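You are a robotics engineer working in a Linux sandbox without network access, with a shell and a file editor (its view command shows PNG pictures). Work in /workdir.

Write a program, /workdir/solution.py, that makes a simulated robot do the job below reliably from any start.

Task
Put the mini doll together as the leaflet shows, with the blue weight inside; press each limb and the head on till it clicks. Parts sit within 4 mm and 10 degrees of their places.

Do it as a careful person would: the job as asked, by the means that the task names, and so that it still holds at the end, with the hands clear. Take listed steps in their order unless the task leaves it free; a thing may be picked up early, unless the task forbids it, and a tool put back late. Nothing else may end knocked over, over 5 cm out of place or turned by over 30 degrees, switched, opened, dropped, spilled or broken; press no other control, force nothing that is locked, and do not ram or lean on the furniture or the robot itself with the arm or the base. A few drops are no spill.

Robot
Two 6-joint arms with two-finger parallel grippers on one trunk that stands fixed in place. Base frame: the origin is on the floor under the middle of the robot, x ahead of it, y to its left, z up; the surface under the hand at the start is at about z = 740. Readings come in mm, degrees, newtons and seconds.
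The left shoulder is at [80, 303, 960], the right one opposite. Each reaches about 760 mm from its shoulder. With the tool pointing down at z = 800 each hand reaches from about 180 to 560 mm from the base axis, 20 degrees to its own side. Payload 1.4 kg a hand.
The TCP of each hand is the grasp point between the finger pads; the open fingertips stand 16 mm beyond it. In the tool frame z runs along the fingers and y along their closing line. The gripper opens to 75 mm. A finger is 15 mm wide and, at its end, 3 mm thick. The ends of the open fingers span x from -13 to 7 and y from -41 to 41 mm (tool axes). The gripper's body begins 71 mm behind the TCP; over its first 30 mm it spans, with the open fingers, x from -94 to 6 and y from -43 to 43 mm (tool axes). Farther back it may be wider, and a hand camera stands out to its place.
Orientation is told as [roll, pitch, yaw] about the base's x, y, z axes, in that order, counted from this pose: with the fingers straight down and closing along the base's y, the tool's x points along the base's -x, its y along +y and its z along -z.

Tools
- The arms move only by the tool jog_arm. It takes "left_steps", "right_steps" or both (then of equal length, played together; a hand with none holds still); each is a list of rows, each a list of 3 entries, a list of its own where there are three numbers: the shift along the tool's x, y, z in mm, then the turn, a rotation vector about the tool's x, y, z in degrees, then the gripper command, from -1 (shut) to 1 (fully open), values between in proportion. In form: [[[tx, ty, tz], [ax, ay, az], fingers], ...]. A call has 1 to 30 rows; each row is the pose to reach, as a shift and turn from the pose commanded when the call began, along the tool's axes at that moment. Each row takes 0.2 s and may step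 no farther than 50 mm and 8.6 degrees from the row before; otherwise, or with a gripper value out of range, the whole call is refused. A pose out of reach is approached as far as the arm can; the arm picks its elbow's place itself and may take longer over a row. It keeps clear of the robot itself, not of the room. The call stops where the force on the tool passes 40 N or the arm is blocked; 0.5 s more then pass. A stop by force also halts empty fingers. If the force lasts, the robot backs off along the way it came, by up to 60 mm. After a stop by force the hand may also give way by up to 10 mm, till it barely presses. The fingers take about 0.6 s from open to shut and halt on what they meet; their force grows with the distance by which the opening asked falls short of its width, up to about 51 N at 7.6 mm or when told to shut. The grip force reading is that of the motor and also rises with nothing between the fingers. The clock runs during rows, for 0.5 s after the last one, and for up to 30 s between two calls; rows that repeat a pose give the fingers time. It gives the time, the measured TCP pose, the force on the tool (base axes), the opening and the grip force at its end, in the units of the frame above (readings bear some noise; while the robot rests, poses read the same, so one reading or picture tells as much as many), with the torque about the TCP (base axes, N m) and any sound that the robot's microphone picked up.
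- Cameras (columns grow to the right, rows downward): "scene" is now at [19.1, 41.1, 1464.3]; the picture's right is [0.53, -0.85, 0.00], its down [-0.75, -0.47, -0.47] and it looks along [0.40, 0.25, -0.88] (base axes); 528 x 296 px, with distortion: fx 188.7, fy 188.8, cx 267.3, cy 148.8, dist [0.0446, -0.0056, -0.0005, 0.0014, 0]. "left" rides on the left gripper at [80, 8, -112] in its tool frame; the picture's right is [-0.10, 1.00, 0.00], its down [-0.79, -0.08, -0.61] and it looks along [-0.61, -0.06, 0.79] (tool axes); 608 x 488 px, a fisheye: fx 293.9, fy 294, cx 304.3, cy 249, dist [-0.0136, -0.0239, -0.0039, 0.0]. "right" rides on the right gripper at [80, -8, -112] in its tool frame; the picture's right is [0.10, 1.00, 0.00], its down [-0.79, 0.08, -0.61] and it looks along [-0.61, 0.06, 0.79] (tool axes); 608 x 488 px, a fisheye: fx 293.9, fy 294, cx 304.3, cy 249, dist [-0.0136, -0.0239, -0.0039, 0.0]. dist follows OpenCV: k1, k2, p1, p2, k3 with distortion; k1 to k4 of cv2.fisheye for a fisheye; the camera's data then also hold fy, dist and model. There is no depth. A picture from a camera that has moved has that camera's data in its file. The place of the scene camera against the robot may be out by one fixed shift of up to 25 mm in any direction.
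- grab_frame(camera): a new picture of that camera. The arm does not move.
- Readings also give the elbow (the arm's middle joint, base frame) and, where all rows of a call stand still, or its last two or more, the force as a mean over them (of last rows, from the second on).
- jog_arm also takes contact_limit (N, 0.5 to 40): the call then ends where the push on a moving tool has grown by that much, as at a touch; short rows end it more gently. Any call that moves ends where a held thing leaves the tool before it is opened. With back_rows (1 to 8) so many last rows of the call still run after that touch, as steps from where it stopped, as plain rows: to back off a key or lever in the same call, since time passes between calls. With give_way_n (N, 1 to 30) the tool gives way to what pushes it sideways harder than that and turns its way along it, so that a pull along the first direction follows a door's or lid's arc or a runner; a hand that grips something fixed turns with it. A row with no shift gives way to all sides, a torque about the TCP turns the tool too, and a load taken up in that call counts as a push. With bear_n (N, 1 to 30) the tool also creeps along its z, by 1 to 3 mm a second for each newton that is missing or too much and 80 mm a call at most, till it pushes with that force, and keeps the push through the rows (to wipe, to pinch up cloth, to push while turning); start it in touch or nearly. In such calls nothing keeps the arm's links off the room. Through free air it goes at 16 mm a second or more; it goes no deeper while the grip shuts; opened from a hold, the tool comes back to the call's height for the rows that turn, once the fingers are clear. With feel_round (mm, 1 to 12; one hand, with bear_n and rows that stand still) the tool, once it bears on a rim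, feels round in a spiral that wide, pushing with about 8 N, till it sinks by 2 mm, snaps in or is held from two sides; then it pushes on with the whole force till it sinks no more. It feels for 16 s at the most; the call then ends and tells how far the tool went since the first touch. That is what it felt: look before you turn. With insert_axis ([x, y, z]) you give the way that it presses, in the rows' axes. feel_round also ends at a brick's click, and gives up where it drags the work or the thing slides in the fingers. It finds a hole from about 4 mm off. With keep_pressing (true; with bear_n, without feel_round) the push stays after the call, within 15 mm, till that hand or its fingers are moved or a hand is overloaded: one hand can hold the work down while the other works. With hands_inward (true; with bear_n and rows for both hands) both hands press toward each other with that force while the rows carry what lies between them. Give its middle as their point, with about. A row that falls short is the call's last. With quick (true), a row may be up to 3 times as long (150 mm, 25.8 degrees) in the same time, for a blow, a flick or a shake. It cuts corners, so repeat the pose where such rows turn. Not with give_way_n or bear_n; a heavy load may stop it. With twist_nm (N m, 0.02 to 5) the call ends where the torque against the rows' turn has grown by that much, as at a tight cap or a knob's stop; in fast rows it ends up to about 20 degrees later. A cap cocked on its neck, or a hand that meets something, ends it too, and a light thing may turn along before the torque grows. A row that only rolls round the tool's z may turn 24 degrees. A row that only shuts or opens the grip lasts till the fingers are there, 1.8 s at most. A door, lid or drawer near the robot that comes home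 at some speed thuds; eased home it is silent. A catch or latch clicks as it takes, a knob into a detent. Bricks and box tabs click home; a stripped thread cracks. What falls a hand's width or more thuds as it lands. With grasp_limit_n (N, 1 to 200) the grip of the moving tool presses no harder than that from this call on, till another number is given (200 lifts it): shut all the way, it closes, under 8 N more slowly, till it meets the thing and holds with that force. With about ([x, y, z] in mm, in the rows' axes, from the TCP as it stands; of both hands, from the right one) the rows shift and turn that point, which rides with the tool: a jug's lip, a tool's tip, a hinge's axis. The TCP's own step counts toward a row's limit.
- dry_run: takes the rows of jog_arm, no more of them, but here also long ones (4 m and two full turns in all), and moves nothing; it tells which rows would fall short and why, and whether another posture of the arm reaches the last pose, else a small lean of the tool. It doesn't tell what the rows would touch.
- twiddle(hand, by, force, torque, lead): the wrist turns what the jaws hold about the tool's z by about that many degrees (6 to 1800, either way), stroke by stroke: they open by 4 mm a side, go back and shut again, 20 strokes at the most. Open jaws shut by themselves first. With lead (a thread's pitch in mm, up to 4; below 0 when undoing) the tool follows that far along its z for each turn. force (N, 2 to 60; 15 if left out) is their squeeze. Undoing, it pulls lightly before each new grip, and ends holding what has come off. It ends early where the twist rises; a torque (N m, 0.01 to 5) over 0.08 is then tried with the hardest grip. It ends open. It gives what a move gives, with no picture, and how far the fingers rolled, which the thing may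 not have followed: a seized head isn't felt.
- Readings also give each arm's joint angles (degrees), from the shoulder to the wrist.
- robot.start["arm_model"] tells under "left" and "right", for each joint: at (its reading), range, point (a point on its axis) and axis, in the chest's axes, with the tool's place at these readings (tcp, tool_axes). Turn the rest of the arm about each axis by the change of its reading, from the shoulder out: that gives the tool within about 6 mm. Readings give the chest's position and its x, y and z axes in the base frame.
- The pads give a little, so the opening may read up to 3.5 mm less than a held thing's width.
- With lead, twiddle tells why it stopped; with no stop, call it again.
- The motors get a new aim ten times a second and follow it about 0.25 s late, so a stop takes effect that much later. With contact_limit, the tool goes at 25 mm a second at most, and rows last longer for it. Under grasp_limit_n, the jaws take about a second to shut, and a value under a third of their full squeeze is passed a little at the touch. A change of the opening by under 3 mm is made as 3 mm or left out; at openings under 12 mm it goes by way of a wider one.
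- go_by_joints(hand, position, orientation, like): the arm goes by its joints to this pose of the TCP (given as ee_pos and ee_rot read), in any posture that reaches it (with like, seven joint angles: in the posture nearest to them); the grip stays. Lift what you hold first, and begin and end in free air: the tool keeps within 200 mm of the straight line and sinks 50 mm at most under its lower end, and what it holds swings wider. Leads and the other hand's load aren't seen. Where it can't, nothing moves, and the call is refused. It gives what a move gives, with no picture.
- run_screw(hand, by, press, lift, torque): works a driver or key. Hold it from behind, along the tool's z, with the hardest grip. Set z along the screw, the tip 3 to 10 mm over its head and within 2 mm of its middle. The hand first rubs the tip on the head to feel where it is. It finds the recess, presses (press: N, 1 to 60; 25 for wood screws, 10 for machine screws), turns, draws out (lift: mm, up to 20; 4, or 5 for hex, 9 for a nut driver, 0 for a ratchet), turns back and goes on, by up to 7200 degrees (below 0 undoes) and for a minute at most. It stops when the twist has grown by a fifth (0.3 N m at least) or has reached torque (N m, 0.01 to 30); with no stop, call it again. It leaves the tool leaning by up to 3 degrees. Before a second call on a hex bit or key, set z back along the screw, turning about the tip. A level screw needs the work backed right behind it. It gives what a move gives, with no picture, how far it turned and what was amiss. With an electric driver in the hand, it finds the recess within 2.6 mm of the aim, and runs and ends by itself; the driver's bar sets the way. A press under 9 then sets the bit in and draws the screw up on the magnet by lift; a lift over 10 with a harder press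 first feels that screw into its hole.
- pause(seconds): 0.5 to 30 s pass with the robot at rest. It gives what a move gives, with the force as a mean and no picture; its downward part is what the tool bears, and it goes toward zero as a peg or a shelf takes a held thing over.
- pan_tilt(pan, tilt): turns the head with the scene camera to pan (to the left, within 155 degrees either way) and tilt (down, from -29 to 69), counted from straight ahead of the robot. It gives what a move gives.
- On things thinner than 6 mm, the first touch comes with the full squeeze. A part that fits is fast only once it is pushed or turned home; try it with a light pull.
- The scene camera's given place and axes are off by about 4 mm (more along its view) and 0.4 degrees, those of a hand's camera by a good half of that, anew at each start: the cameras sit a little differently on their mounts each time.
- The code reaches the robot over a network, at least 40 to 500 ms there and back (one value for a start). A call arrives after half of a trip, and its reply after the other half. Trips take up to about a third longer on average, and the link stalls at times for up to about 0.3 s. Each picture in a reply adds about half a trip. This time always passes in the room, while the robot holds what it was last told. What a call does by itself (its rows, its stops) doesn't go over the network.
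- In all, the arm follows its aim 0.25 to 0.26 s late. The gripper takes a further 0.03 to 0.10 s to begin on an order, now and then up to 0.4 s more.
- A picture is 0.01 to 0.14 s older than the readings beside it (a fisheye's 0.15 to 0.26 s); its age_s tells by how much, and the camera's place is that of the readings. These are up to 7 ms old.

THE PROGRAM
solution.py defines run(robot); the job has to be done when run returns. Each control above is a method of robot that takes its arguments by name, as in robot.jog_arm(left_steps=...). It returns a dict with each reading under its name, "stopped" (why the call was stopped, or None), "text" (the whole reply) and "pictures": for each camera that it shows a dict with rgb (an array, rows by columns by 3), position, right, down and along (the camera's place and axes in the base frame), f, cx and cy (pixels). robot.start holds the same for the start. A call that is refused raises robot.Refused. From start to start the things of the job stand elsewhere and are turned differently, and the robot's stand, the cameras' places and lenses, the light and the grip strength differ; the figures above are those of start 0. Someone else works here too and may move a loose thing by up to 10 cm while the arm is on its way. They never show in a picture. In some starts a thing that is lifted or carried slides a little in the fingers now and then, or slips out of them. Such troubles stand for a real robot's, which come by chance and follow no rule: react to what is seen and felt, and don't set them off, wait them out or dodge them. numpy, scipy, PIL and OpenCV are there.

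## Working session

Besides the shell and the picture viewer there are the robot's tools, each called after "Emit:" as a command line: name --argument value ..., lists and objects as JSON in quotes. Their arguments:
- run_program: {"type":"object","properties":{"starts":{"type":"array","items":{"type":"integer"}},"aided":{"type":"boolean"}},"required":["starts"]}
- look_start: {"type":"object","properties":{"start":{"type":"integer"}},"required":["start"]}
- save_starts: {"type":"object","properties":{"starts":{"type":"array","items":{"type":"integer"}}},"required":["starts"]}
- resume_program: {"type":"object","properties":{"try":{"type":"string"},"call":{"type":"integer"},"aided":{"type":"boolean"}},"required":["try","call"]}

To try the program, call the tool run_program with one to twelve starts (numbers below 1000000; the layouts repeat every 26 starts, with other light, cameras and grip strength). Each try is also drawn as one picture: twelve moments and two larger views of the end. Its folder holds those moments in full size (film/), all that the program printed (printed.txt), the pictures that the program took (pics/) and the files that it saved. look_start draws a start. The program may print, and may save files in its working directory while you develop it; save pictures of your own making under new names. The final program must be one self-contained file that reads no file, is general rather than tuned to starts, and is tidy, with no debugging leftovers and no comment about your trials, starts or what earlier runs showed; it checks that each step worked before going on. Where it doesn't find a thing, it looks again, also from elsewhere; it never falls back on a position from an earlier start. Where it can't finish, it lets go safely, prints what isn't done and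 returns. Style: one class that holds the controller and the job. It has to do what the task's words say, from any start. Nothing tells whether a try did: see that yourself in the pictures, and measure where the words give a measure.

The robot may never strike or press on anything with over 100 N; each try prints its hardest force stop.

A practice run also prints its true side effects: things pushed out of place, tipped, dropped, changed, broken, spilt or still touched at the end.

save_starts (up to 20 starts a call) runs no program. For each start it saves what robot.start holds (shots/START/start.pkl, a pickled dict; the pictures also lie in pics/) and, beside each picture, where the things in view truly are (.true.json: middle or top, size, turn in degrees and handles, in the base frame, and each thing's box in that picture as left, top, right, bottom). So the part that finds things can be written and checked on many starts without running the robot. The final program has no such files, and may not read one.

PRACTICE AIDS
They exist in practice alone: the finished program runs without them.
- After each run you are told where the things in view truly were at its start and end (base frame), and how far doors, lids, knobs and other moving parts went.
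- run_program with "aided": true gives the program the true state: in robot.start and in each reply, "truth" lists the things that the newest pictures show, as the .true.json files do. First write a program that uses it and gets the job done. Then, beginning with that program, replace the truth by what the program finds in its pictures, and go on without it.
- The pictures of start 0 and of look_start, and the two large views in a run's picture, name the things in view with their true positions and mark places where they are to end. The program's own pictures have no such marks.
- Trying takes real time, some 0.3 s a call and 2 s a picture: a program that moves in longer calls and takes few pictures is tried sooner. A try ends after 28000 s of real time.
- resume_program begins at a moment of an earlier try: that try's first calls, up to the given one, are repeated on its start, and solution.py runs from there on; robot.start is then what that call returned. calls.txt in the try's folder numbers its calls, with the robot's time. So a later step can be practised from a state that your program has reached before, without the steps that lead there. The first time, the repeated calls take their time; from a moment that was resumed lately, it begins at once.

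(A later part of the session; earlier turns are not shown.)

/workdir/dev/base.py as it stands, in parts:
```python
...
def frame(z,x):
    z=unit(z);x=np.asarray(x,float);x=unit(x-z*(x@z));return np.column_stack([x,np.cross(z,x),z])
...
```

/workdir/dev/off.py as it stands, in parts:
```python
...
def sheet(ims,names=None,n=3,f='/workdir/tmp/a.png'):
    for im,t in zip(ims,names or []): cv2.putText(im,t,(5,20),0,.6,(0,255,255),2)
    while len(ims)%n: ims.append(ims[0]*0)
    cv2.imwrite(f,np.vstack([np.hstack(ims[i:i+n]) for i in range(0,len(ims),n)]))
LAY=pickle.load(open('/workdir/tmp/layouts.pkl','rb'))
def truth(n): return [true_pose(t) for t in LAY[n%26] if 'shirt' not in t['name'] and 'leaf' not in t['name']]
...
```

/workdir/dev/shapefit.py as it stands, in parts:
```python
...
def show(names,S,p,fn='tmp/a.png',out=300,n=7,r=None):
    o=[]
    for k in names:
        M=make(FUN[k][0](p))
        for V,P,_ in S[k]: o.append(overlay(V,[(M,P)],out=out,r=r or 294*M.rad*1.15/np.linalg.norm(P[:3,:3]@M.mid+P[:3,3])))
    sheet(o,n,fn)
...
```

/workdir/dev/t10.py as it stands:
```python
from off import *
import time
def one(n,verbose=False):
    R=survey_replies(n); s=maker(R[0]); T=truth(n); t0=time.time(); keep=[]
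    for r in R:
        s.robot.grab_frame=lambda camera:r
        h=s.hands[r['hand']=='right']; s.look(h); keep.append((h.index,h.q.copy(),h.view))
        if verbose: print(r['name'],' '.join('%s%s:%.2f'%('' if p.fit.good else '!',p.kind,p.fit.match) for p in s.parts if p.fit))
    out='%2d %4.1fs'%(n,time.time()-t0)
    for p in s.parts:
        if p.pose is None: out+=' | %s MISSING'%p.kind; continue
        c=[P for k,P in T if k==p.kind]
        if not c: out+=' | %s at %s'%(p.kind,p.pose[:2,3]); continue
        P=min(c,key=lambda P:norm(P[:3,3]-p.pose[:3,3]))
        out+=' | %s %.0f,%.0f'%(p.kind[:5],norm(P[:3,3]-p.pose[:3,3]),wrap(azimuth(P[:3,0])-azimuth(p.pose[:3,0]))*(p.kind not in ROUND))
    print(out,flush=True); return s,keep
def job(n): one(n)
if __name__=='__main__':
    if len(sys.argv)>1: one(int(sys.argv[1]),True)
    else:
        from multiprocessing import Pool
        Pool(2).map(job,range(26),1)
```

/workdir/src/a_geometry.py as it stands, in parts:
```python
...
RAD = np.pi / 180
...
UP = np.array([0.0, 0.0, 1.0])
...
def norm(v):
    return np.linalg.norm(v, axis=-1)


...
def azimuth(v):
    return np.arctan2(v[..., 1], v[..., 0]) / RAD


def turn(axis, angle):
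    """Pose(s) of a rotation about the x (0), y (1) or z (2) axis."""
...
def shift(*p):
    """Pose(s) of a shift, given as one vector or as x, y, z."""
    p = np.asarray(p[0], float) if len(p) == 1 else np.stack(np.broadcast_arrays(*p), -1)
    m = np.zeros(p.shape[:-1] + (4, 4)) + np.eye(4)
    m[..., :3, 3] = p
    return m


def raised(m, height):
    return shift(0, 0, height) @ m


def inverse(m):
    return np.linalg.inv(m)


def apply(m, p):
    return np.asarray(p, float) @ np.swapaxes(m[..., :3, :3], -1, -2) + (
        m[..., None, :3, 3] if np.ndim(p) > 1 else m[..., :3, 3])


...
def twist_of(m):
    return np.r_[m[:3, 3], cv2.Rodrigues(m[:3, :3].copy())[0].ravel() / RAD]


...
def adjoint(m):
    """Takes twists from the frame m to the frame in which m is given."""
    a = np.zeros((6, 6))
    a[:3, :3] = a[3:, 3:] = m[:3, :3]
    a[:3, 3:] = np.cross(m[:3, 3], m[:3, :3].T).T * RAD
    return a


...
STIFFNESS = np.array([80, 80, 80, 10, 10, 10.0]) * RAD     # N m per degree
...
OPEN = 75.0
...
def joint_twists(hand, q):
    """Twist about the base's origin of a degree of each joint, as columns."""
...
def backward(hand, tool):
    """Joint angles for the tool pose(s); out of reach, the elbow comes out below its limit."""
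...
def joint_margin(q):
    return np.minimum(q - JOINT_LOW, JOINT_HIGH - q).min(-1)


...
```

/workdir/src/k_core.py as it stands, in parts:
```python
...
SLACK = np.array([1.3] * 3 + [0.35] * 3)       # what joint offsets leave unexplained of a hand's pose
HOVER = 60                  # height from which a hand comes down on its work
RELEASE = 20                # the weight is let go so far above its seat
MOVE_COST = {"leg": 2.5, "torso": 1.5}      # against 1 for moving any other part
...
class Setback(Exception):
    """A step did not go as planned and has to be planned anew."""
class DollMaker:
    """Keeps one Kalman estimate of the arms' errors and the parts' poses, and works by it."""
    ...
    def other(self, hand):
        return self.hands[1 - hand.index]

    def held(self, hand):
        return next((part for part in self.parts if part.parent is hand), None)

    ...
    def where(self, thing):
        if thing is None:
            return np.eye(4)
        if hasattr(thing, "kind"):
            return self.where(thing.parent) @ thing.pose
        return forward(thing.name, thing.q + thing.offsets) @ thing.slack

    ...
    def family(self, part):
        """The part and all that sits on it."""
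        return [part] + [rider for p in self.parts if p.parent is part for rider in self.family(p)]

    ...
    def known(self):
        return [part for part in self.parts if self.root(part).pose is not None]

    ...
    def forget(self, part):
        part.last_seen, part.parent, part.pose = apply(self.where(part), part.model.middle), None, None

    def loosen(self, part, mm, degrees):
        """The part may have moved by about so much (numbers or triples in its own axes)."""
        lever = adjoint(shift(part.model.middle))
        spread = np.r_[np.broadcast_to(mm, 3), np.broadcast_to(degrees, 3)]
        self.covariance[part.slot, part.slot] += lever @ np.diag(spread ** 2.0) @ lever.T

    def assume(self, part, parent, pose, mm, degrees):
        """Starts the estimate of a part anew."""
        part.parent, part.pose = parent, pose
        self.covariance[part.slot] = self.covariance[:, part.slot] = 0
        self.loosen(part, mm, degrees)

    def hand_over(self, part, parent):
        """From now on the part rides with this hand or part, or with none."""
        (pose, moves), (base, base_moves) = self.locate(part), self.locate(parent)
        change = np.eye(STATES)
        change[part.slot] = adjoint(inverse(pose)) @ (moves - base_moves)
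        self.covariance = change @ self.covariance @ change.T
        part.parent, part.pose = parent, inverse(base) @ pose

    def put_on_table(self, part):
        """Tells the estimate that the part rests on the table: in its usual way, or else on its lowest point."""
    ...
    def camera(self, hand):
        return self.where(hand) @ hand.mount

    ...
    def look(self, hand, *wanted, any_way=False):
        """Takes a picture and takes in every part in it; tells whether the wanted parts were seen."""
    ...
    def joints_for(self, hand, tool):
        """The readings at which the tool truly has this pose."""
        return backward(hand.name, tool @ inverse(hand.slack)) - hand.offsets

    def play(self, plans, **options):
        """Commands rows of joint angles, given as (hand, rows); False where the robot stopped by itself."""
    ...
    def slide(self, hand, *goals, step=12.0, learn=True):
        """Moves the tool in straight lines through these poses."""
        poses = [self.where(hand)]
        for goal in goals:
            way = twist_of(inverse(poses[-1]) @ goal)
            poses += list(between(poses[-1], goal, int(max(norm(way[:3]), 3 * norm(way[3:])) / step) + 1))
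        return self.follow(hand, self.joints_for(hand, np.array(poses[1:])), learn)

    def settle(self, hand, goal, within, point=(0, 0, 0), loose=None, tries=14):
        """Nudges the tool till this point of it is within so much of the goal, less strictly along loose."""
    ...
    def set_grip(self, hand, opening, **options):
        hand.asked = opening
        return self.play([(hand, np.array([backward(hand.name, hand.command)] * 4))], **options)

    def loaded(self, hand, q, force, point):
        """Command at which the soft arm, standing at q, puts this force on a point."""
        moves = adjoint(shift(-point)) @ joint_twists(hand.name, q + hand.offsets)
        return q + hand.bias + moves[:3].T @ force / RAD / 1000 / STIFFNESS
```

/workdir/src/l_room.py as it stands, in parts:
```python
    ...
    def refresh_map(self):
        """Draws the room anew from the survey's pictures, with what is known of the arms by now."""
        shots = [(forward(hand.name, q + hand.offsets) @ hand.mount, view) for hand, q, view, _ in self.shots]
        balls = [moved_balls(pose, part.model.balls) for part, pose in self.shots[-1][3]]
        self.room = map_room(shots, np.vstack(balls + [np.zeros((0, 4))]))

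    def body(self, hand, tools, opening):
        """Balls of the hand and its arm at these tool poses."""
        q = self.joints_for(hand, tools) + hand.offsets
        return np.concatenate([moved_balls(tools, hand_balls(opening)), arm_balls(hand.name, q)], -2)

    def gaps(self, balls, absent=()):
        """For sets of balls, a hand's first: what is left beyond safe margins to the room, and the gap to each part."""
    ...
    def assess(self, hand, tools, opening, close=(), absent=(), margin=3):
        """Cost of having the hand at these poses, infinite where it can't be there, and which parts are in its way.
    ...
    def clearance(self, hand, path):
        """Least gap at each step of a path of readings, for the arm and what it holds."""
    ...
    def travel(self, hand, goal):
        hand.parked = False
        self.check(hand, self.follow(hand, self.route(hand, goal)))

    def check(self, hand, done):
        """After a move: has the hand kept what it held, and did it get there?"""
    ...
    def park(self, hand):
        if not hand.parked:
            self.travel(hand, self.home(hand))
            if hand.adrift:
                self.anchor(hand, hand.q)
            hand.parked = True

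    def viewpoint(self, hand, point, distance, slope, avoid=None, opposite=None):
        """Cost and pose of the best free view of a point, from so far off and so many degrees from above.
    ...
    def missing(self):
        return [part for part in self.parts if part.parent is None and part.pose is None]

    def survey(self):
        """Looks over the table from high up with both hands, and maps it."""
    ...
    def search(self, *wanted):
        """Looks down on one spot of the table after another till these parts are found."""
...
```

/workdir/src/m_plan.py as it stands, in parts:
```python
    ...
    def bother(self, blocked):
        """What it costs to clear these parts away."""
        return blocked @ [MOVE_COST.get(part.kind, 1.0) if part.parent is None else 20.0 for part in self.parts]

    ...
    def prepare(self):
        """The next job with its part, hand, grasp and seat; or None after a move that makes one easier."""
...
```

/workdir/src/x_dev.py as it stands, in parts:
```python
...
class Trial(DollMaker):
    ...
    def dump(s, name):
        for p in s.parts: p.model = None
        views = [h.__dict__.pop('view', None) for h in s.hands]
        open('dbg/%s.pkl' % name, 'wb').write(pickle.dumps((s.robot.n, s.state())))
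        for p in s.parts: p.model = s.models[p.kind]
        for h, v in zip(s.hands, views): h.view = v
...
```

View /workdir/start0/pics/000_scene.png

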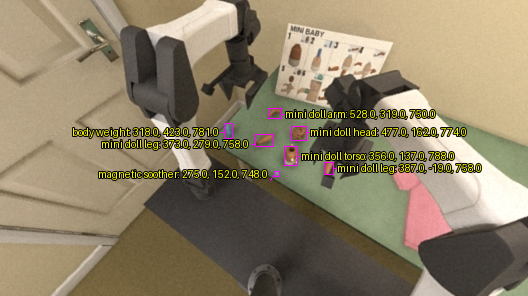

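```bash
cd /workdir/dev; cat > t15.py <<'E'
from off import *
for n in range(26):
    print(n,' | '.join('%s %d,%d,%d'%(k[:7],P[0,3],P[1,3],azimuth(P[:3,0])) for k,P in sorted(truth(n),key=lambda x:x[0])))
print(LAY[0])
E
python3 t15.py; cat t11.py t12.py t13.py t14.py; ls ../tmp | head -50; cat ../runs/028*/printed.txt | head -40
```

```text
0 head 478,160,127 | left ar 583,84,-69 | leg 408,260,152 | leg 426,-10,-167 | right a 550,299,98 | soother 275,152,0 | torso 356,137,-59 | weight 318,423,0
1 head 655,-129,123 | left ar 510,55,-47 | leg 341,153,-106 | leg 614,-21,-116 | right a 485,259,167 | soother 606,50,0 | torso 461,117,55 | weight 426,59,0
2 head 509,-198,-81 | left ar 636,-85,-82 | leg 584,290,-176 | leg 554,-77,175 | right a 651,129,91 | soother 411,132,0 | torso 526,49,34 | weight 664,341,0
3 head 384,-375,140 | left ar 461,-86,-91 | leg 340,144,-177 | leg 301,-133,-150 | right a 393,-20,94 | soother 274,-285,0 | torso 467,197,169 | weight 239,188,0
4 head 515,126,-33 | left ar 658,120,-111 | leg 411,275,-150 | leg 460,0,-151 | right a 537,320,94 | soother 583,32,0 | torso 396,417,-40 | weight 649,274,0
5 head 702,-42,1 | left ar 665,93,-80 | leg 316,152,-104 | leg 505,-22,-162 | right a 390,237,142 | soother 655,-134,0 | torso 438,81,7 | weight 536,220,0
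6 head 495,-136,170 | left ar 590,-36,-121 | leg 471,113,162 | leg 355,18,150 | right a 605,171,117 | soother 499,34,0 | torso 329,128,131 | weight 442,182,0
7 head 682,-244,-153 | left ar 705,-28,-58 | leg 513,160,172 | leg 535,-23,172 | right a 638,210,64 | torso 534,263,-85 | weight 709,36,0
8 head 645,-176,-115 | left ar 658,46,-109 | leg 524,274,-169 | leg 543,40,169 | right a 627,125,103 | soother 421,62,0 | torso 381,165,12 | weight 510,328,0
9 head 601,-280,-147 | left ar 640,-56,-78 | leg 567,273,-155 | leg 649,-160,-145 | right a 568,163,125 | torso 519,-178,96 | weight 483,-23,0
10 head 644,205,-33 | left ar 577,19,-105 | leg 473,300,-163 | leg 494,1,-172 | right a 697,320,126 | soother 607,-91,0 | torso 464,153,129 | weight 543,154,0
11 head 555,-160,165 | left ar 629,82,-77 | leg 575,302,152 | leg 413,-16,-143 | right a 503,150,114 | soother 350,114,0 | torso 414,358,16 | weight 448,94,0
12 head 535,50,126 | left ar 524,-61,-65 | leg 386,216,-163 | leg 402,-165,-166 | right a 581,158,102 | soother 336,82,0 | torso 450,279,169 | weight 478,-22,0
13 head 675,-288,-73 | left ar 681,-146,-79 | leg 547,83,155 | leg 511,-201,-179 | right a 633,109,59 | torso 491,185,-77 | weight 683,-12,0
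14 head 500,100,-14 | left ar 725,-17,-96 | leg 537,250,-173 | leg 563,-2,168 | right a 632,125,63 | soother 672,-137,0 | torso 545,-193,76 | weight 744,110,0
15 head 594,-157,-116 | left ar 679,25,-107 | leg 626,179,-176 | leg 652,102,176 | right a 537,240,65 | soother 665,-93,0 | torso 479,90,-2 | weight 725,358,0
16 head 478,-128,-58 | left ar 594,4,-76 | leg 474,281,173 | leg 496,-38,175 | right a 627,142,109 | soother 539,-234,0 | torso 431,127,-44 | weight 495,359,0
17 head 563,-191,116 | left ar 705,-111,-100 | leg 498,167,-175 | leg 587,-65,179 | right a 557,66,95 | soother 698,48,0 | torso 558,302,76 | weight 714,120,0
18 head 539,-188,9 | left ar 621,87,-74 | leg 489,209,168 | leg 477,-23,155 | right a 585,248,90 | soother 526,16,0 | torso 493,92,121 | weight 583,181,0
19 head 534,-200,134 | left ar 632,-32,-95 | leg 550,247,-169 | leg 494,-67,157 | right a 559,150,83 | soother 446,35,0 | torso 532,62,-78 | weight 469,186,0
20 head 554,8,7 | left ar 544,-97,-83 | leg 596,79,174 | leg 487,-28,-159 | right a 589,142,100 | soother 340,-84,0 | torso 395,266,-46 | weight 527,280,0
21 head 549,-302,149 | left ar 688,13,-98 | leg 581,261,-163 | leg 660,-152,179 | right a 712,127,80 | soother 590,63,0 | torso 506,93,-173 | weight 469,-15,0
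22 head 562,75,25 | left ar 642,-50,-82 | leg 498,230,-149 | leg 625,-7,-174 | right a 590,225,121 | soother 633,66,0 | torso 519,-201,98 | weight 686,264,0
23 head 548,206,-22 | left ar 405,361,-36 | leg 297,399,-120 | leg 328,323,-111 | right a 288,469,111 | soother 341,157,0 | torso 470,26,-127 | weight 120,460,0
24 head 595,212,-138 | left ar 510,37,-100 | leg 509,241,-179 | leg 546,-56,-175 | right a 612,300,123 | soother 621,91,0 | torso 467,152,52 | weight 395,305,0
25 head 529,106,-174 | left ar 591,-25,-123 | leg 630,330,-176 | leg 452,-40,145 | right a 651,193,126 | soother 416,268,0 | torso 462,-209,-19 | weight 406,365,0
[{'name': 'mini doll torso', 'centre': [356.0, 137.0, 788.0], 'size': [58.0, 50.0, 96.0], 'yaw': 31.0, 'tilt': 0, 'foot_top_z': [740.0, 836.0], 'box': [390, 166, 440, 231]}, {'name': 'body weight', 'centre': [318.0, 423.0, 781.0], 'size': [21.0, 21.0, 82.0], 'yaw': 127.0, 'tilt': 0, 'foot_top_z': [740.0, 822.0], 'box': [546, 188, 578, 225]}, {'name': 'mini doll leg', 'centre': [373.0, 279.0, 758.0], 'size': [36.0, 27.0, 82.0], 'yaw': -21.0, 'tilt': 90, 'foot_top_z': [740.0, 776.0], 'box': [462, 187, 511, 236]}, {'name': 'mini doll leg', 'centre': [387.0, -19.0, 758.0], 'size': [36.0, 27.0, 82.0], 'yaw': 19.0, 'tilt': 90, 'foot_top_z': [740.0, 776.0], 'box': [278, 167, 306, 226]}, {'name': 'mini doll arm', 'centre': [528.0, 319.0, 750.0], 'size': [63.0, 22.0, 45.0], 'yaw': -172.0, 'tilt': 93, 'foot_top_z': [737.0, 763.0], 'box': [453, 267, 483, 297]}, {'name': 'mini doll arm', 'centre': [573.0, 56.0, 750.0], 'size': [63.0, 22.0, 45.0], 'yaw': -159.0, 'tilt': 94, 'foot_top_z': [737.0, 763.0], 'box': [314, 278, 345, 306]}, {'name': 'mini doll head', 'centre': [477.0, 162.0, 774.0], 'size': [61.0, 64.0, 68.0], 'yaw': -143.0, 'tilt': 0, 'foot_top_z':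 [740.0, 808.0], 'box': [402, 244, 423, 265]}, {'name': 'magnetic soother', 'centre': [275.0, 152.0, 748.0], 'size': [21.0, 21.0, 15.0], 'yaw': -89.0, 'tilt': 0, 'foot_top_z': [740.0, 755.0], 'box': [420, 122, 438, 139]}]
from t10 import *
CELL=10.; MAP=np.stack(np.meshgrid(np.arange(-100,1100,CELL),np.arange(-900,900,CELL),[TABLE],indexing='ij'),-1)[:,:,0]
def room(s,keep):
    balls=np.vstack([moved_balls(s.where(p),p.model.balls) for p in s.known()])
    votes=np.zeros((2,)+MAP.shape[:2])
    for i,q,view in keep:
        hand=s.hands[i]; cam=forward(hand.name,q+hand.offsets)@hand.mount
        pts=apply(inverse(cam),MAP); uv=project(view,pts); c=moved_balls(inverse(cam),balls)
        along=unit(pts)@c[:,:3].T
        hidden=(norm(c[:,:3])**2-along**2<(c[:,3]+10)**2).any(-1)
        w=in_picture(view,uv,4)*~hidden*(1-sample(view.dark,uv))*(400/norm(pts))**3
        votes+=w*(np.array([sample(view.ground,uv),sample(view.green,uv)])-.5)
    under=(norm(MAP[...,None,:2]-balls[:,:2])<balls[:,3]+25).any(-1)
    flat,green=(ndimage.binary_closing((v>0.02)|under,iterations=2) for v in votes)
    flat=ndimage.binary_opening(flat,iterations=2)
    hull=cv2.fillConvexPoly(np.zeros(flat.shape,np.uint8),cv2.convexHull(np.argwhere(flat)[:,::-1].astype(np.int32)),1)>0
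    tall=ndimage.binary_opening(hull&~flat,iterations=4)
    tall=ndimage.binary_dilation(tall,iterations=5,mask=~flat)
    return flat,green,tall,votes
def job(n):
    s,keep=one(n); flat,green,tall,votes=room(s,keep)
    im=np.dstack([tall*255,green*120+flat*60,flat*~green*200]).astype(np.uint8)
    im=cv2.resize(im,None,fx=2,fy=2,interpolation=0)
    px=lambda p:(int((p[1]+900)/5),int((p[0]+100)/5))
    for k,P in truth(n): cv2.circle(im,px(P[:3,3]),4,(255,255,255),-1)
    for t in LAY[n]:
        if t['name']=='leaflet':
            c=apply(shift(*t['centre'][:2],0)@turn(2,t['yaw']),np.array([(a*t['size'][0]/2,b*t['size'][1]/2,0) for a,b in((1,1),(1,-1),(-1,-1),(-1,1))]))
            cv2.polylines(im,[np.array([px(p) for p in c])],True,(0,255,255))
    # plate points
    for i,q,v in keep: v.cam=forward(s.hands[i].name,q+s.hands[i].offsets)@s.hands[i].mount
    pickle.dump((flat,green,tall,[p.pose for p in s.parts]),open('/workdir/tmp/room%d.pkl'%n,'wb'))
    if n in(23,9,0,3): pickle.dump([Record(cam=v.cam,rgb=v.rgb,focal=v.focal,centre=v.centre,lens=v.lens).__dict__ for _,_,v in keep],open('/workdir/tmp/cams%d.pkl'%n,'wb'))
    return im[::-1,::-1].copy()
if __name__=='__main__':
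    from multiprocessing import Pool
    sheet(Pool(2).map(job,range(26),1),[str(n) for n in range(26)],n=5)
from t10 import *
for n in (12,20,21,4,23,0,7):
    R=survey_replies(n); s=maker(R[0]); sh=[t for t in LAY[n] if 'shirt' in t['name']]
    flat,green,tall,_=pickle.load(open('/workdir/tmp/room%d.pkl'%n,'rb'))
    for r in (R[3],R[9]):
        s.robot.grab_frame=lambda camera:r; h=s.hands[r['hand']=='right']; v=s.snapshot(h)
        im=cv2.blur(v.rgb*(np.array([.84,1,.84])*h.table[1]/h.table),(3,3)); red,blue=np.log((im[...,0]+4)/(im[...,1]+4)),np.log((im[...,2]+4)/(im[...,1]+4))
        br=(v.rgb.sum(2)>1.25*h.table.sum()); br[280:]=0
        a=br&(blue>0)&(red>.05); b=br&~a&(v.green<.3)
        print(n,r['hand'],a.sum(),np.percentile(red[a],[5,50,95]) if a.any() else '',np.percentile(blue[a],[5,50,95]) if a.any() else '','| other',b.sum(),*([np.percentile(red[b],[5,50,95]),np.percentile(blue[b],[5,50,95])] if b.any() else []))
ims=[]
for n,ks in((23,(0,1,2,5)),(9,(1,2,5,6,7))):
    C=pickle.load(open('/workdir/tmp/cams%d.pkl'%n,'rb'))
    for k in ks:
        v=Record(**C[k]); im=(255*(v.rgb/255.)**.6).astype(np.uint8)[...,::-1].copy()
        for z,c in((940,(0,255,255)),(900,(0,0,255))):
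            P=np.vstack([np.linspace(a,b,60) for a,b in(((0,400,z),(180,400,z)),((180,400,z),(180,-400,z)),((180,-400,z),(0,-400,z)))])
            for uv in project(v,apply(inverse(v.cam),P)): cv2.circle(im,tuple(uv.astype(int).tolist()),1,c,-1)
        ims.append(im[:200])
sheet(ims,n=3)
from t10 import *
def tri(obs):
    A=0;b=0
    for n,k,uv in obs:
        v=Record(**pickle.load(open('/workdir/tmp/cams%d.pkl'%n,'rb'))[k]); d=v.cam[:3,:3]@rays_of(v,np.array(uv)-.4); o=v.cam[:3,3]
        if k>=5: d=d*[1,-1,1]; o=o*[1,-1,1]
        M=np.eye(3)-np.outer(d,d); A=A+M; b=b+M@o
    return np.linalg.solve(A,b)
top=[(23,0,(285.3,57.8)),(23,1,(458.3,38.7)),(9,1,(372.2,11.3)),(9,5,(256.2,116.7)),(9,6,(95.3,30.5))]
print(tri(top),tri(top[:2]),tri(top[3:]))
print(tri([(23,0,(295,58.3)),(23,1,(435.8,42.5)),(9,1,(364.2,23.3)),(9,6,(123.3,28.7))]))
from t10 import *
for n in range(26):
    R=survey_replies(n); st=pickle.load(open('/workdir/shots/%d/start.pkl'%n,'rb'))
    print(n,st['chest position'],np.array(st['chest axes'])[0],R[0]['left_ee_pos'],R[5]['right_ee_pos'],R[3]['right_ee_pos'])
a.png
b.png
ba.pkl
c.png
c.py
cams0.pkl
cams23.pkl
cams3.pkl
cams9.pkl
det.pkl
f.py
h.py
head.pkl
k.py
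kin.pkl
kin.py
kin0.py
lay.py
layouts.pkl
poses.pkl
room0.pkl
room1.pkl
room10.pkl
room11.pkl
room12.pkl
room13.pkl
room14.pkl
room15.pkl
room16.pkl
room17.pkl
room18.pkl
room19.pkl
room2.pkl
room20.pkl
room21.pkl
room22.pkl
room23.pkl
room24.pkl
room25.pkl
room3.pkl
room4.pkl
room5.pkl
room6.pkl
room7.pkl
room8.pkl
room9.pkl
t.py
clock: 1.1
left_ee_pos: [275.1, 446.1, 992.3]
left_ee_rot: [0.4, -0.3, 0.1]
left_contact_force: [0.2, 0.3, 0.0]
left_torque: [0.01, 0.01, 0.0]
left_grip_width: 75.0
left_finger_force: 0.0
left_joint angles: [-29.4, 5.1, 0.0, 96.4, 78.0, 90.1, -29.3]
left_elbow: [98.0, 321.1, 1223.2]
right_ee_pos: [288.6, -166.9, 1019.4]
right_ee_rot: [0.4, 0.2, 0.0]
right_contact_force: [-0.4, 0.4, -0.4]
right_torque: [-0.03, 0.0, 0.01]
right_grip_width: 75.0
right_finger_force: 0.0
right_joint angles: [25.8, 7.3, 0.0, 87.8, 84.8, 89.6, 25.8]
right_elbow: [107.9, -277.0, 1221.9]
chest position: [0.1, -0.0, 960.1]
chest axes: [[1.0, 0.0, 0.0], [0.0, 1.0, 0.0], [0.0, 0.0, 1.0]]
head pan, tilt: [-13.0, 56.6]
clock: 1.9
left_ee_pos: [275.1, 446.1, 992.3]
left_ee_rot: [0.4, -0.3, 0.1]
left_contact_force: [-0.3, 0.4, 0.2]
left_torque: [-0.03, 0.02, 0.02]
left_grip_width: 75.0
left_finger_force: 0.0
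left_joint angles: [-29.4, 5.1, 0.0, 96.4, 78.0, 90.1, -29.3]
left_elbow: [98.0, 321.1, 1223.2]
right_ee_pos: [288.6, -166.9, 1019.4]
right_ee_rot: [0.4, 0.2, 0.0]
right_contact_force: [0.5, 0.3, 0.7]
right_torque: [-0.04, 0.01, -0.01]
right_grip_width: 75.0
right_finger_force: 0.0
right_joint angles: [25.8, 7.3, 0.0, 87.8, 84.8, 89.6, 25.8]
right_elbow: [107.9, -277.0, 1221.9]
chest position: [0.1, -0.0, 960.1]
chest axes: [[1.0, 0.0, 0.0], [0.0, 1.0, 0.0], [0.0, 0.0, 1.0]]
head pan, tilt: [-13.0, 56.6]
```

```bash
cd /workdir; python3 - <<'E'
import re
p='src/k_core.py'; s=open(p).read()
a=s.index('    def loaded(')
s=s[:a]+'''    def strain(self, hand, force, point):
        """By how much the command has to lead the joints for the soft arm to put this force on a point."""
        moves = adjoint(shift(-point)) @ joint_twists(hand.name, hand.q + hand.offsets)
        return moves[:3].T @ force / RAD / 1000 / STIFFNESS

    def slacken(self, hand, share):
        """A change of load shifts the play in the joints, which the readings don't show."""
        k = np.arange(6, 12) + hand.slot.start
        self.covariance[k, k] += (share * SLACK) ** 2
'''
s=s.replace("HOVER = 60  ","HOVER = 85  ").replace("RELEASE = 20 ","RELEASE = 18 ")
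open(p,'w').write(s)
E
cat > src/n_skills.py <<'E'

    # --------------------------------------------------------------- handling

    def find_in_place(self, hand, part):
        """Looks at a part that is about to be touched, which must not have gone far."""
        before = self.where(part)
        if not self.look(hand, part) and not self.look(hand, part, any_way=True):
            if part.pose is not None:
                self.forget(part)
            raise Setback("the %s is not where it was" % part.kind)
        change = twist_of(inverse(before) @ self.where(part))
        if norm(change[:3]) > 40 or norm(change[3:]) > 25:
            raise Setback("the %s has moved" % part.kind)

    def grip(self, hand, part, grasp):
        """Comes down on a part, looking on the way, and shuts the fingers on it."""
        hand.asked = HOLDS[part.kind][0]
        self.travel(hand, raised(self.where(part) @ grasp, HOVER))
        for heights, step in (((HOVER, 40), 12), ((40, 14), 8), ((14, 0), 4)):
            self.find_in_place(hand, part)
            goal = self.where(part) @ grasp
            room, parts = self.gaps(self.body(hand, goal, hand.asked), self.family(part))
            if min(room + 3, parts.min(), joint_margin(self.joints_for(hand, goal))) < 0:
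                raise Setback("no room to take the %s" % part.kind)
            self.check(hand, self.slide(hand, *raised(goal, np.array(heights)), step=step))
        self.look(hand, part)
        self.settle(hand, self.where(part) @ grasp, 1.0, tries=6)
        self.check(hand, self.set_grip(hand, 0))
        self.loosen(part, 1.5, 4)
        if hand.opening < 3:
            raise Setback("the fingers missed the %s" % part.kind)

    def inspect(self, hand, part):
        """Finds how a part sits in the fingers, in which it may have slid."""
        for mm, degrees in ((1, 2), (4, 10), (10, 25)):
            self.loosen(part, mm, degrees)
            if self.look(hand, part):
                return
            self.check(hand, True)
        raise Setback("the %s doesn't show in the hand" % part.kind)

    def pick(self, hand, part, grasp):
        self.park(self.other(hand))
        self.grip(hand, part, grasp)
        self.hand_over(part, hand)
        self.inspect(hand, part)
        self.check(hand, self.slide(hand, raised(self.where(hand), 30), step=8))

    def withdraw(self, hand, part):
        """Opens the fingers round a part, looks at it and rises clear of it."""
        self.set_grip(hand, HOLDS[part.kind][0])
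        self.slacken(hand, 1)
        self.look(hand, part)
        self.check(hand, self.slide(hand, raised(self.where(hand), HOVER), step=8))

    def put_down(self, hand, part, station):
        """Sets the held part down till it bears on the table."""
        def goal(height):
            return raised(station @ inverse(part.pose), height)

        self.travel(hand, goal(HOVER))
        for height, step in ((30, 12), (7, 6)):
            self.inspect(hand, part)
            if self.clearance(hand, self.joints_for(hand, goal(np.array([7]))))[0] < -2:
                raise Setback("the place for the %s is taken" % part.kind)
            self.check(hand, self.slide(hand, goal(height), step=step))
        self.settle(hand, goal(6), 1.0, tries=6)
        self.check(hand, self.slide(hand, goal(-6), step=3, learn=False))
        self.play([(hand, np.array([hand.q + hand.bias] * 3))])
        self.hand_over(part, None)
        self.loosen(part, 1.5, 4)
        self.put_on_table(part)
        self.withdraw(hand, part)
        self.find_in_place(hand, part)

    # ------------------------------------------------------------- assembling

    def aimed(self, plan, gap, aside=0):
        """Tool pose at which the held part is so far out of its seat."""
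        return self.where(self.torso) @ shift(plan.job.out * gap + aside) @ plan.seat @ inverse(plan.part.pose)

    def offset(self, plan):
        """How far the part is out of its seat, and how far aside, in the torso's frame."""
        away = (inverse(self.where(self.torso)) @ self.where(plan.part))[:3, 3] - plan.seat[:3, 3]
        return away @ plan.job.out, away - plan.job.out * (away @ plan.job.out)

    def watch(self, plan, touched=0.0):
        """Both cameras look at the part and the doll, which may have given way where they were touched."""
        self.loosen(plan.part, 0.1 + touched, 0.3 + 2 * touched)
        self.loosen(self.torso, 0.1 + touched, 0.3 + 2 * touched)
        seen = set()
        for hand in plan.watchers:
            self.slacken(hand, 0.15 + touched)
            self.look(hand, self.torso, plan.part)
            seen |= {part for part in self.parts if part.fit and part.fit.good}
        self.check(plan.hand, True)
        if not seen >= {self.torso, plan.part}:
            raise Setback("lost sight of the %s or of the doll" % plan.part.kind)

    def assist(self, plan):
        """The other hand holds the torso down for a limb; for any other part it only lends its camera."""
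        helper, site, job = self.other(plan.hand), self.where(self.torso), plan.job
        lane = self.body(plan.hand, np.array([self.where(plan.hand), self.aimed(plan, job.entry)]), plan.hand.asked)
        if job.holds is None:
            point = apply(site, plan.seat[:3, 3] + job.out * job.entry)
            sight = point - (self.aimed(plan, job.entry) @ plan.hand.mount)[:3, 3]
            tool = self.viewpoint(helper, point, 160, 70, lane.reshape(-1, 4), sight)[1]
            if tool is None:
                return
            self.travel(helper, tool)
        else:
            cost, blocked = self.assess(helper, site @ job.holds, OPEN, self.family(self.torso), [plan.part])
            cost += self.bother(blocked) * 10
            if cost.min() > 10:
                raise Setback("no room to hold the torso")
            self.grip(helper, self.torso, job.holds[cost.argmin()])
            plan.holder, plan.rest = helper, helper.q + helper.bias
            down = self.strain(helper, -10 * UP, self.where(self.torso)[:3, 3])
            self.check(helper, self.play([(helper, plan.rest + down * np.linspace(0.2, 1, 5)[:, None])]))
            self.put_on_table(self.torso)
        plan.watchers.insert(0, helper)

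    def engage(self, plan):
        """Strokes towards the seat, each aimed by how the last one missed, till the part has entered."""
        hand, entry, aim = plan.hand, plan.job.entry, np.zeros(3)
        for attempt in range(12):
            self.check(hand, self.slide(hand, self.aimed(plan, entry + 12, aim), step=4))
            self.check(hand, self.slide(hand, self.aimed(plan, entry + 3, aim), step=1.5, learn=False))
            self.watch(plan)
            gap, aside = self.offset(plan)
            if norm(aside) < 0.8 + 0.15 * attempt:
                self.check(hand, self.slide(hand, self.aimed(plan, entry - 6, aim), step=1.2, learn=False))
                self.watch(plan, 0.5)
                gap, aside = self.offset(plan)
                if gap < entry - 3:
                    return
            aim -= 0.7 * aside
        raise Setback("the %s won't enter" % plan.part.kind)

    def press(self, plan):
        """Pushes harder and harder, with the holder pushing back, till the part clicks."""
        site = self.where(self.torso)
        push, point = -site[:3, :3] @ plan.job.out, apply(site, plan.seat[:3, 3])
        loads = [(plan.hand, backward(plan.hand.name, plan.hand.command), self.strain(plan.hand, push, point), 0)]
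        if plan.holder:
            down = self.strain(plan.holder, -UP, site[:3, 3])
            loads.append((plan.holder, plan.rest, 0.7 * (self.strain(plan.holder, -push, point) + down), 10 * down))
        for force in (8, 12, 16, 20, 24, 28):
            forces = np.r_[np.linspace(0, force, 8), force, force, np.linspace(force, 0, 7)][:, None]
            done = self.play([(hand, q + lead * forces + base * np.clip(1 - forces / 14, 0, 1))
                              for hand, q, lead, base in loads])
            if "snap" in self.sounds or "click" in self.sounds:
                return
            self.check(plan.hand, done)
            self.watch(plan, 0.7)
        raise Setback("the %s doesn't click" % plan.part.kind)

    def assemble(self, plan):
        hand, part, job = plan.hand, plan.part, plan.job
        plan.holder, plan.watchers = None, [hand]
        self.pick(hand, part, plan.grasp)
        self.travel(hand, raised(self.aimed(plan, job.entry + 20), 40))
        self.inspect(hand, part)
        self.find_in_place(hand, self.torso)
        self.assist(plan)
        self.watch(plan, 0.7)
        self.check(hand, self.slide(hand, self.aimed(plan, job.entry + 20), step=8))
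        self.watch(plan)
        self.engage(plan)
        if part is self.weight:
            self.check(hand, self.slide(hand, self.aimed(plan, RELEASE), step=4, learn=False))
        elif part is not self.soother:
            self.press(plan)
        self.assume(part, self.torso, plan.seat, 1, 3)
        self.jobs.remove(job)
        self.withdraw(hand, part)
        if plan.holder:
            self.play([(plan.holder, np.linspace(backward(plan.holder.name, plan.holder.command), plan.rest, 5))])
            self.withdraw(plan.holder, self.torso)
E
cat > src/o_run.py <<'E'

    def free_hands(self):
        """After a setback: sets down what is held, lets go of the rest and rises."""
        for hand in self.hands:
            if hand.asked == 0 and not self.held(hand):
                self.play([(hand, np.linspace(backward(hand.name, hand.command), hand.q, 5))])
                self.set_grip(hand, OPEN)
        raise RuntimeError("setback")

    def run(self):
        self.survey()
        for _ in range(40):
            if not self.jobs:
                break
            try:
                if self.missing():
                    self.search(*self.missing())
                plan = self.prepare()
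                if plan:
                    self.assemble(plan)
            except Setback as setback:
                print("Setback:", setback)
                if any(hand.asked == 0 for hand in self.hands):
                    self.free_hands()
        for hand in self.hands:
            self.park(hand)


def run(robot):
    DollMaker(robot).run()
E
cat > dev/rooms.py <<'E'
from t10 import *
def job(n):
    s,keep=one(n)
    s.shots=[(s.hands[i],q,v,[]) for i,q,v in keep]; s.shots[-1][3].extend((p,s.where(p)) for p in s.known())
    t=time.time(); s.refresh_map(); t=time.time()-t
    pickle.dump((s.room,[p.pose for p in s.parts]),open('/workdir/tmp/room%d.pkl'%n,'wb'))
    r=s.room; im=np.dstack([(r.tall<0)*255,(r.edge>0)*120+r.flat*60,r.flat*(r.edge<=0)*200]).astype(np.uint8)
    im=cv2.resize(im,None,fx=2,fy=2,interpolation=0)
    px=lambda p:(int((p[1]+900)/5),int((p[0]+100)/5))
    for k,P in truth(n): cv2.circle(im,px(P[:3,3]),4,(255,255,255),-1)
    for t in LAY[n]:
        if t['name']=='leaflet':
            c=apply(shift(*t['centre'][:2],0)@turn(2,t['yaw']),np.array([(a*t['size'][0]/2,b*t['size'][1]/2,0) for a,b in((1,1),(1,-1),(-1,-1),(-1,1))]))
            cv2.polylines(im,[np.array([px(p) for p in c])],True,(0,255,255))
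    return im[::-1,::-1].copy()
if __name__=='__main__':
    from multiprocessing import Pool
    sheet(Pool(2).map(job,range(26),1),[str(n) for n in range(26)],n=5)
E
cd dev; export OMP_NUM_THREADS=1 OPENBLAS_NUM_THREADS=1; time python3 rooms.py | sort -n | cut -c1-170
```

```text
 0  6.2s | torso 6,1 | head 8,1 | weigh 7,0 | leg 7,1 | leg 7,1 | left  9,-0 | right 9,1 | sooth 5,-0
 1  6.1s | torso 6,1 | head 10,0 | weigh 6,-0 | leg 5,1 | leg 8,1 | left  8,0 | right 7,0 | sooth 8,-0
 2  6.6s | torso 22,3 | head 24,2 | weigh 32,-0 | leg 28,3 | leg 25,3 | left  30,2 | right 29,4 | sooth 18,0
 3  5.2s | torso 8,-1 | head 6,-1 | weigh 6,-0 | leg 6,-0 | leg 2,-0 | left  5,-2 | right 5,-1 | sooth 4,-0
 4  5.0s | torso 14,1 | head 11,0 | weigh 12,0 | leg 13,1 | leg 11,0 | left  11,-1 | right 14,1 | sooth 12,0
 5  4.6s | torso 15,3 | head 26,44 | weigh 17,0 | leg 10,2 | leg 18,2 | left  23,2 | right 12,3 | sooth 25,0
 6  6.4s | torso 13,-2 | head 17,-2 | weigh 18,-0 | leg 17,-2 | leg 11,-2 | left  20,-3 | right 24,-2 | sooth 17,0
 7  5.9s | torso 5,0 | head 8,2 | weigh 8,-0 | leg 6,1 | leg 7,0 | left  8,1 | right 7,2 | soother at [607.39 -76.13]
 8  5.0s | torso 2,1 | head 5,0 | weigh 4,-0 | leg 3,1 | leg 4,1 | left  5,-1 | right 4,2 | sooth 3,0
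 9  5.6s | torso 15,-1 | head 19,-1 | weigh 13,-0 | leg 20,-1 | leg MISSING | left  18,-4 | right 19,-2 | soother at [628.8  98.5]
10  5.5s | torso 11,1 | head 13,3 | weigh 13,0 | leg 9,2 | leg 15,2 | left  16,1 | right 13,1 | sooth 17,0
11  5.8s | torso 14,1 | head 10,1 | weigh 10,-0 | leg 14,2 | leg 9,1 | left  12,0 | right 10,2 | sooth 9,0
12  6.6s | torso 15,-2 | head 12,-2 | weigh 9,0 | leg 13,-1 | leg 6,-0 | left  9,-2 | right 15,-0 | sooth 10,-0
13  4.7s | torso 8,-0 | head 11,-0 | weigh 11,-0 | leg 8,1 | leg 10,1 | left  12,-3 | right 9,0 | soother at [681.43 -83.37]
14  5.6s | torso 16,1 | head 11,1 | weigh 16,0 | leg 10,1 | leg 14,1 | left  17,2 | right 12,1 | sooth 17,0
15  5.8s | torso 5,-0 | head 6,-0 | weigh 3,0 | leg 6,0 | leg 6,1 | left  7,-1 | right 5,1 | sooth 6,-0
16  5.8s | torso 12,1 | head 16,1 | weigh 10,-0 | leg 10,1 | leg 15,1 | left  15,-1 | right 13,1 | sooth 16,0
17  5.8s | torso 13,1 | head 13,1 | weigh 14,-0 | leg 11,1 | leg 13,1 | left  16,1 | right 11,2 | sooth 14,-0
18  6.0s | torso 17,-2 | head 18,-3 | weigh 23,-0 | leg 20,-2 | leg 15,-2 | left  22,-3 | right 25,-2 | sooth 18,-0
19  5.8s | torso 10,-1 | head 8,-1 | weigh 12,-0 | leg 14,-0 | leg 7,-1 | left  11,-2 | right 13,-0 | sooth 8,-0
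20  7.4s | torso 12,1 | head 14,-1 | weigh 12,0 | leg 14,1 | leg 13,-0 | left  15,-1 | right 14,1 | sooth 13,0
21  6.0s | torso 17,2 | head 23,2 | weigh 16,0 | leg 20,2 | leg 25,3 | left  25,1 | right 23,3 | sooth 19,0
22  5.5s | torso 6,-0 | head 4,10 | weigh 8,0 | leg 6,-1 | leg 6,-1 | left  5,-1 | right 7,-1 | sooth 6,0
23  7.0s | torso 6,1 | head 10,40 | weight MISSING | leg 2,-1 | leg 4,-1 | left  2,-2 | right 5,0 | sooth 4,-0
24  4.9s | torso 32,-0 | head 35,-3 | weigh 35,0 | leg 34,-1 | leg 28,-1 | left  29,-1 | right 38,-1 | sooth 30,0
25  5.6s | torso 13,2 | head 11,1 | weigh 10,-0 | leg 15,2 | leg 10,2 | left  14,1 | right 14,1 | sooth 9,0
real	1m19.394s
user	2m33.021s
sys	0m1.362s
```

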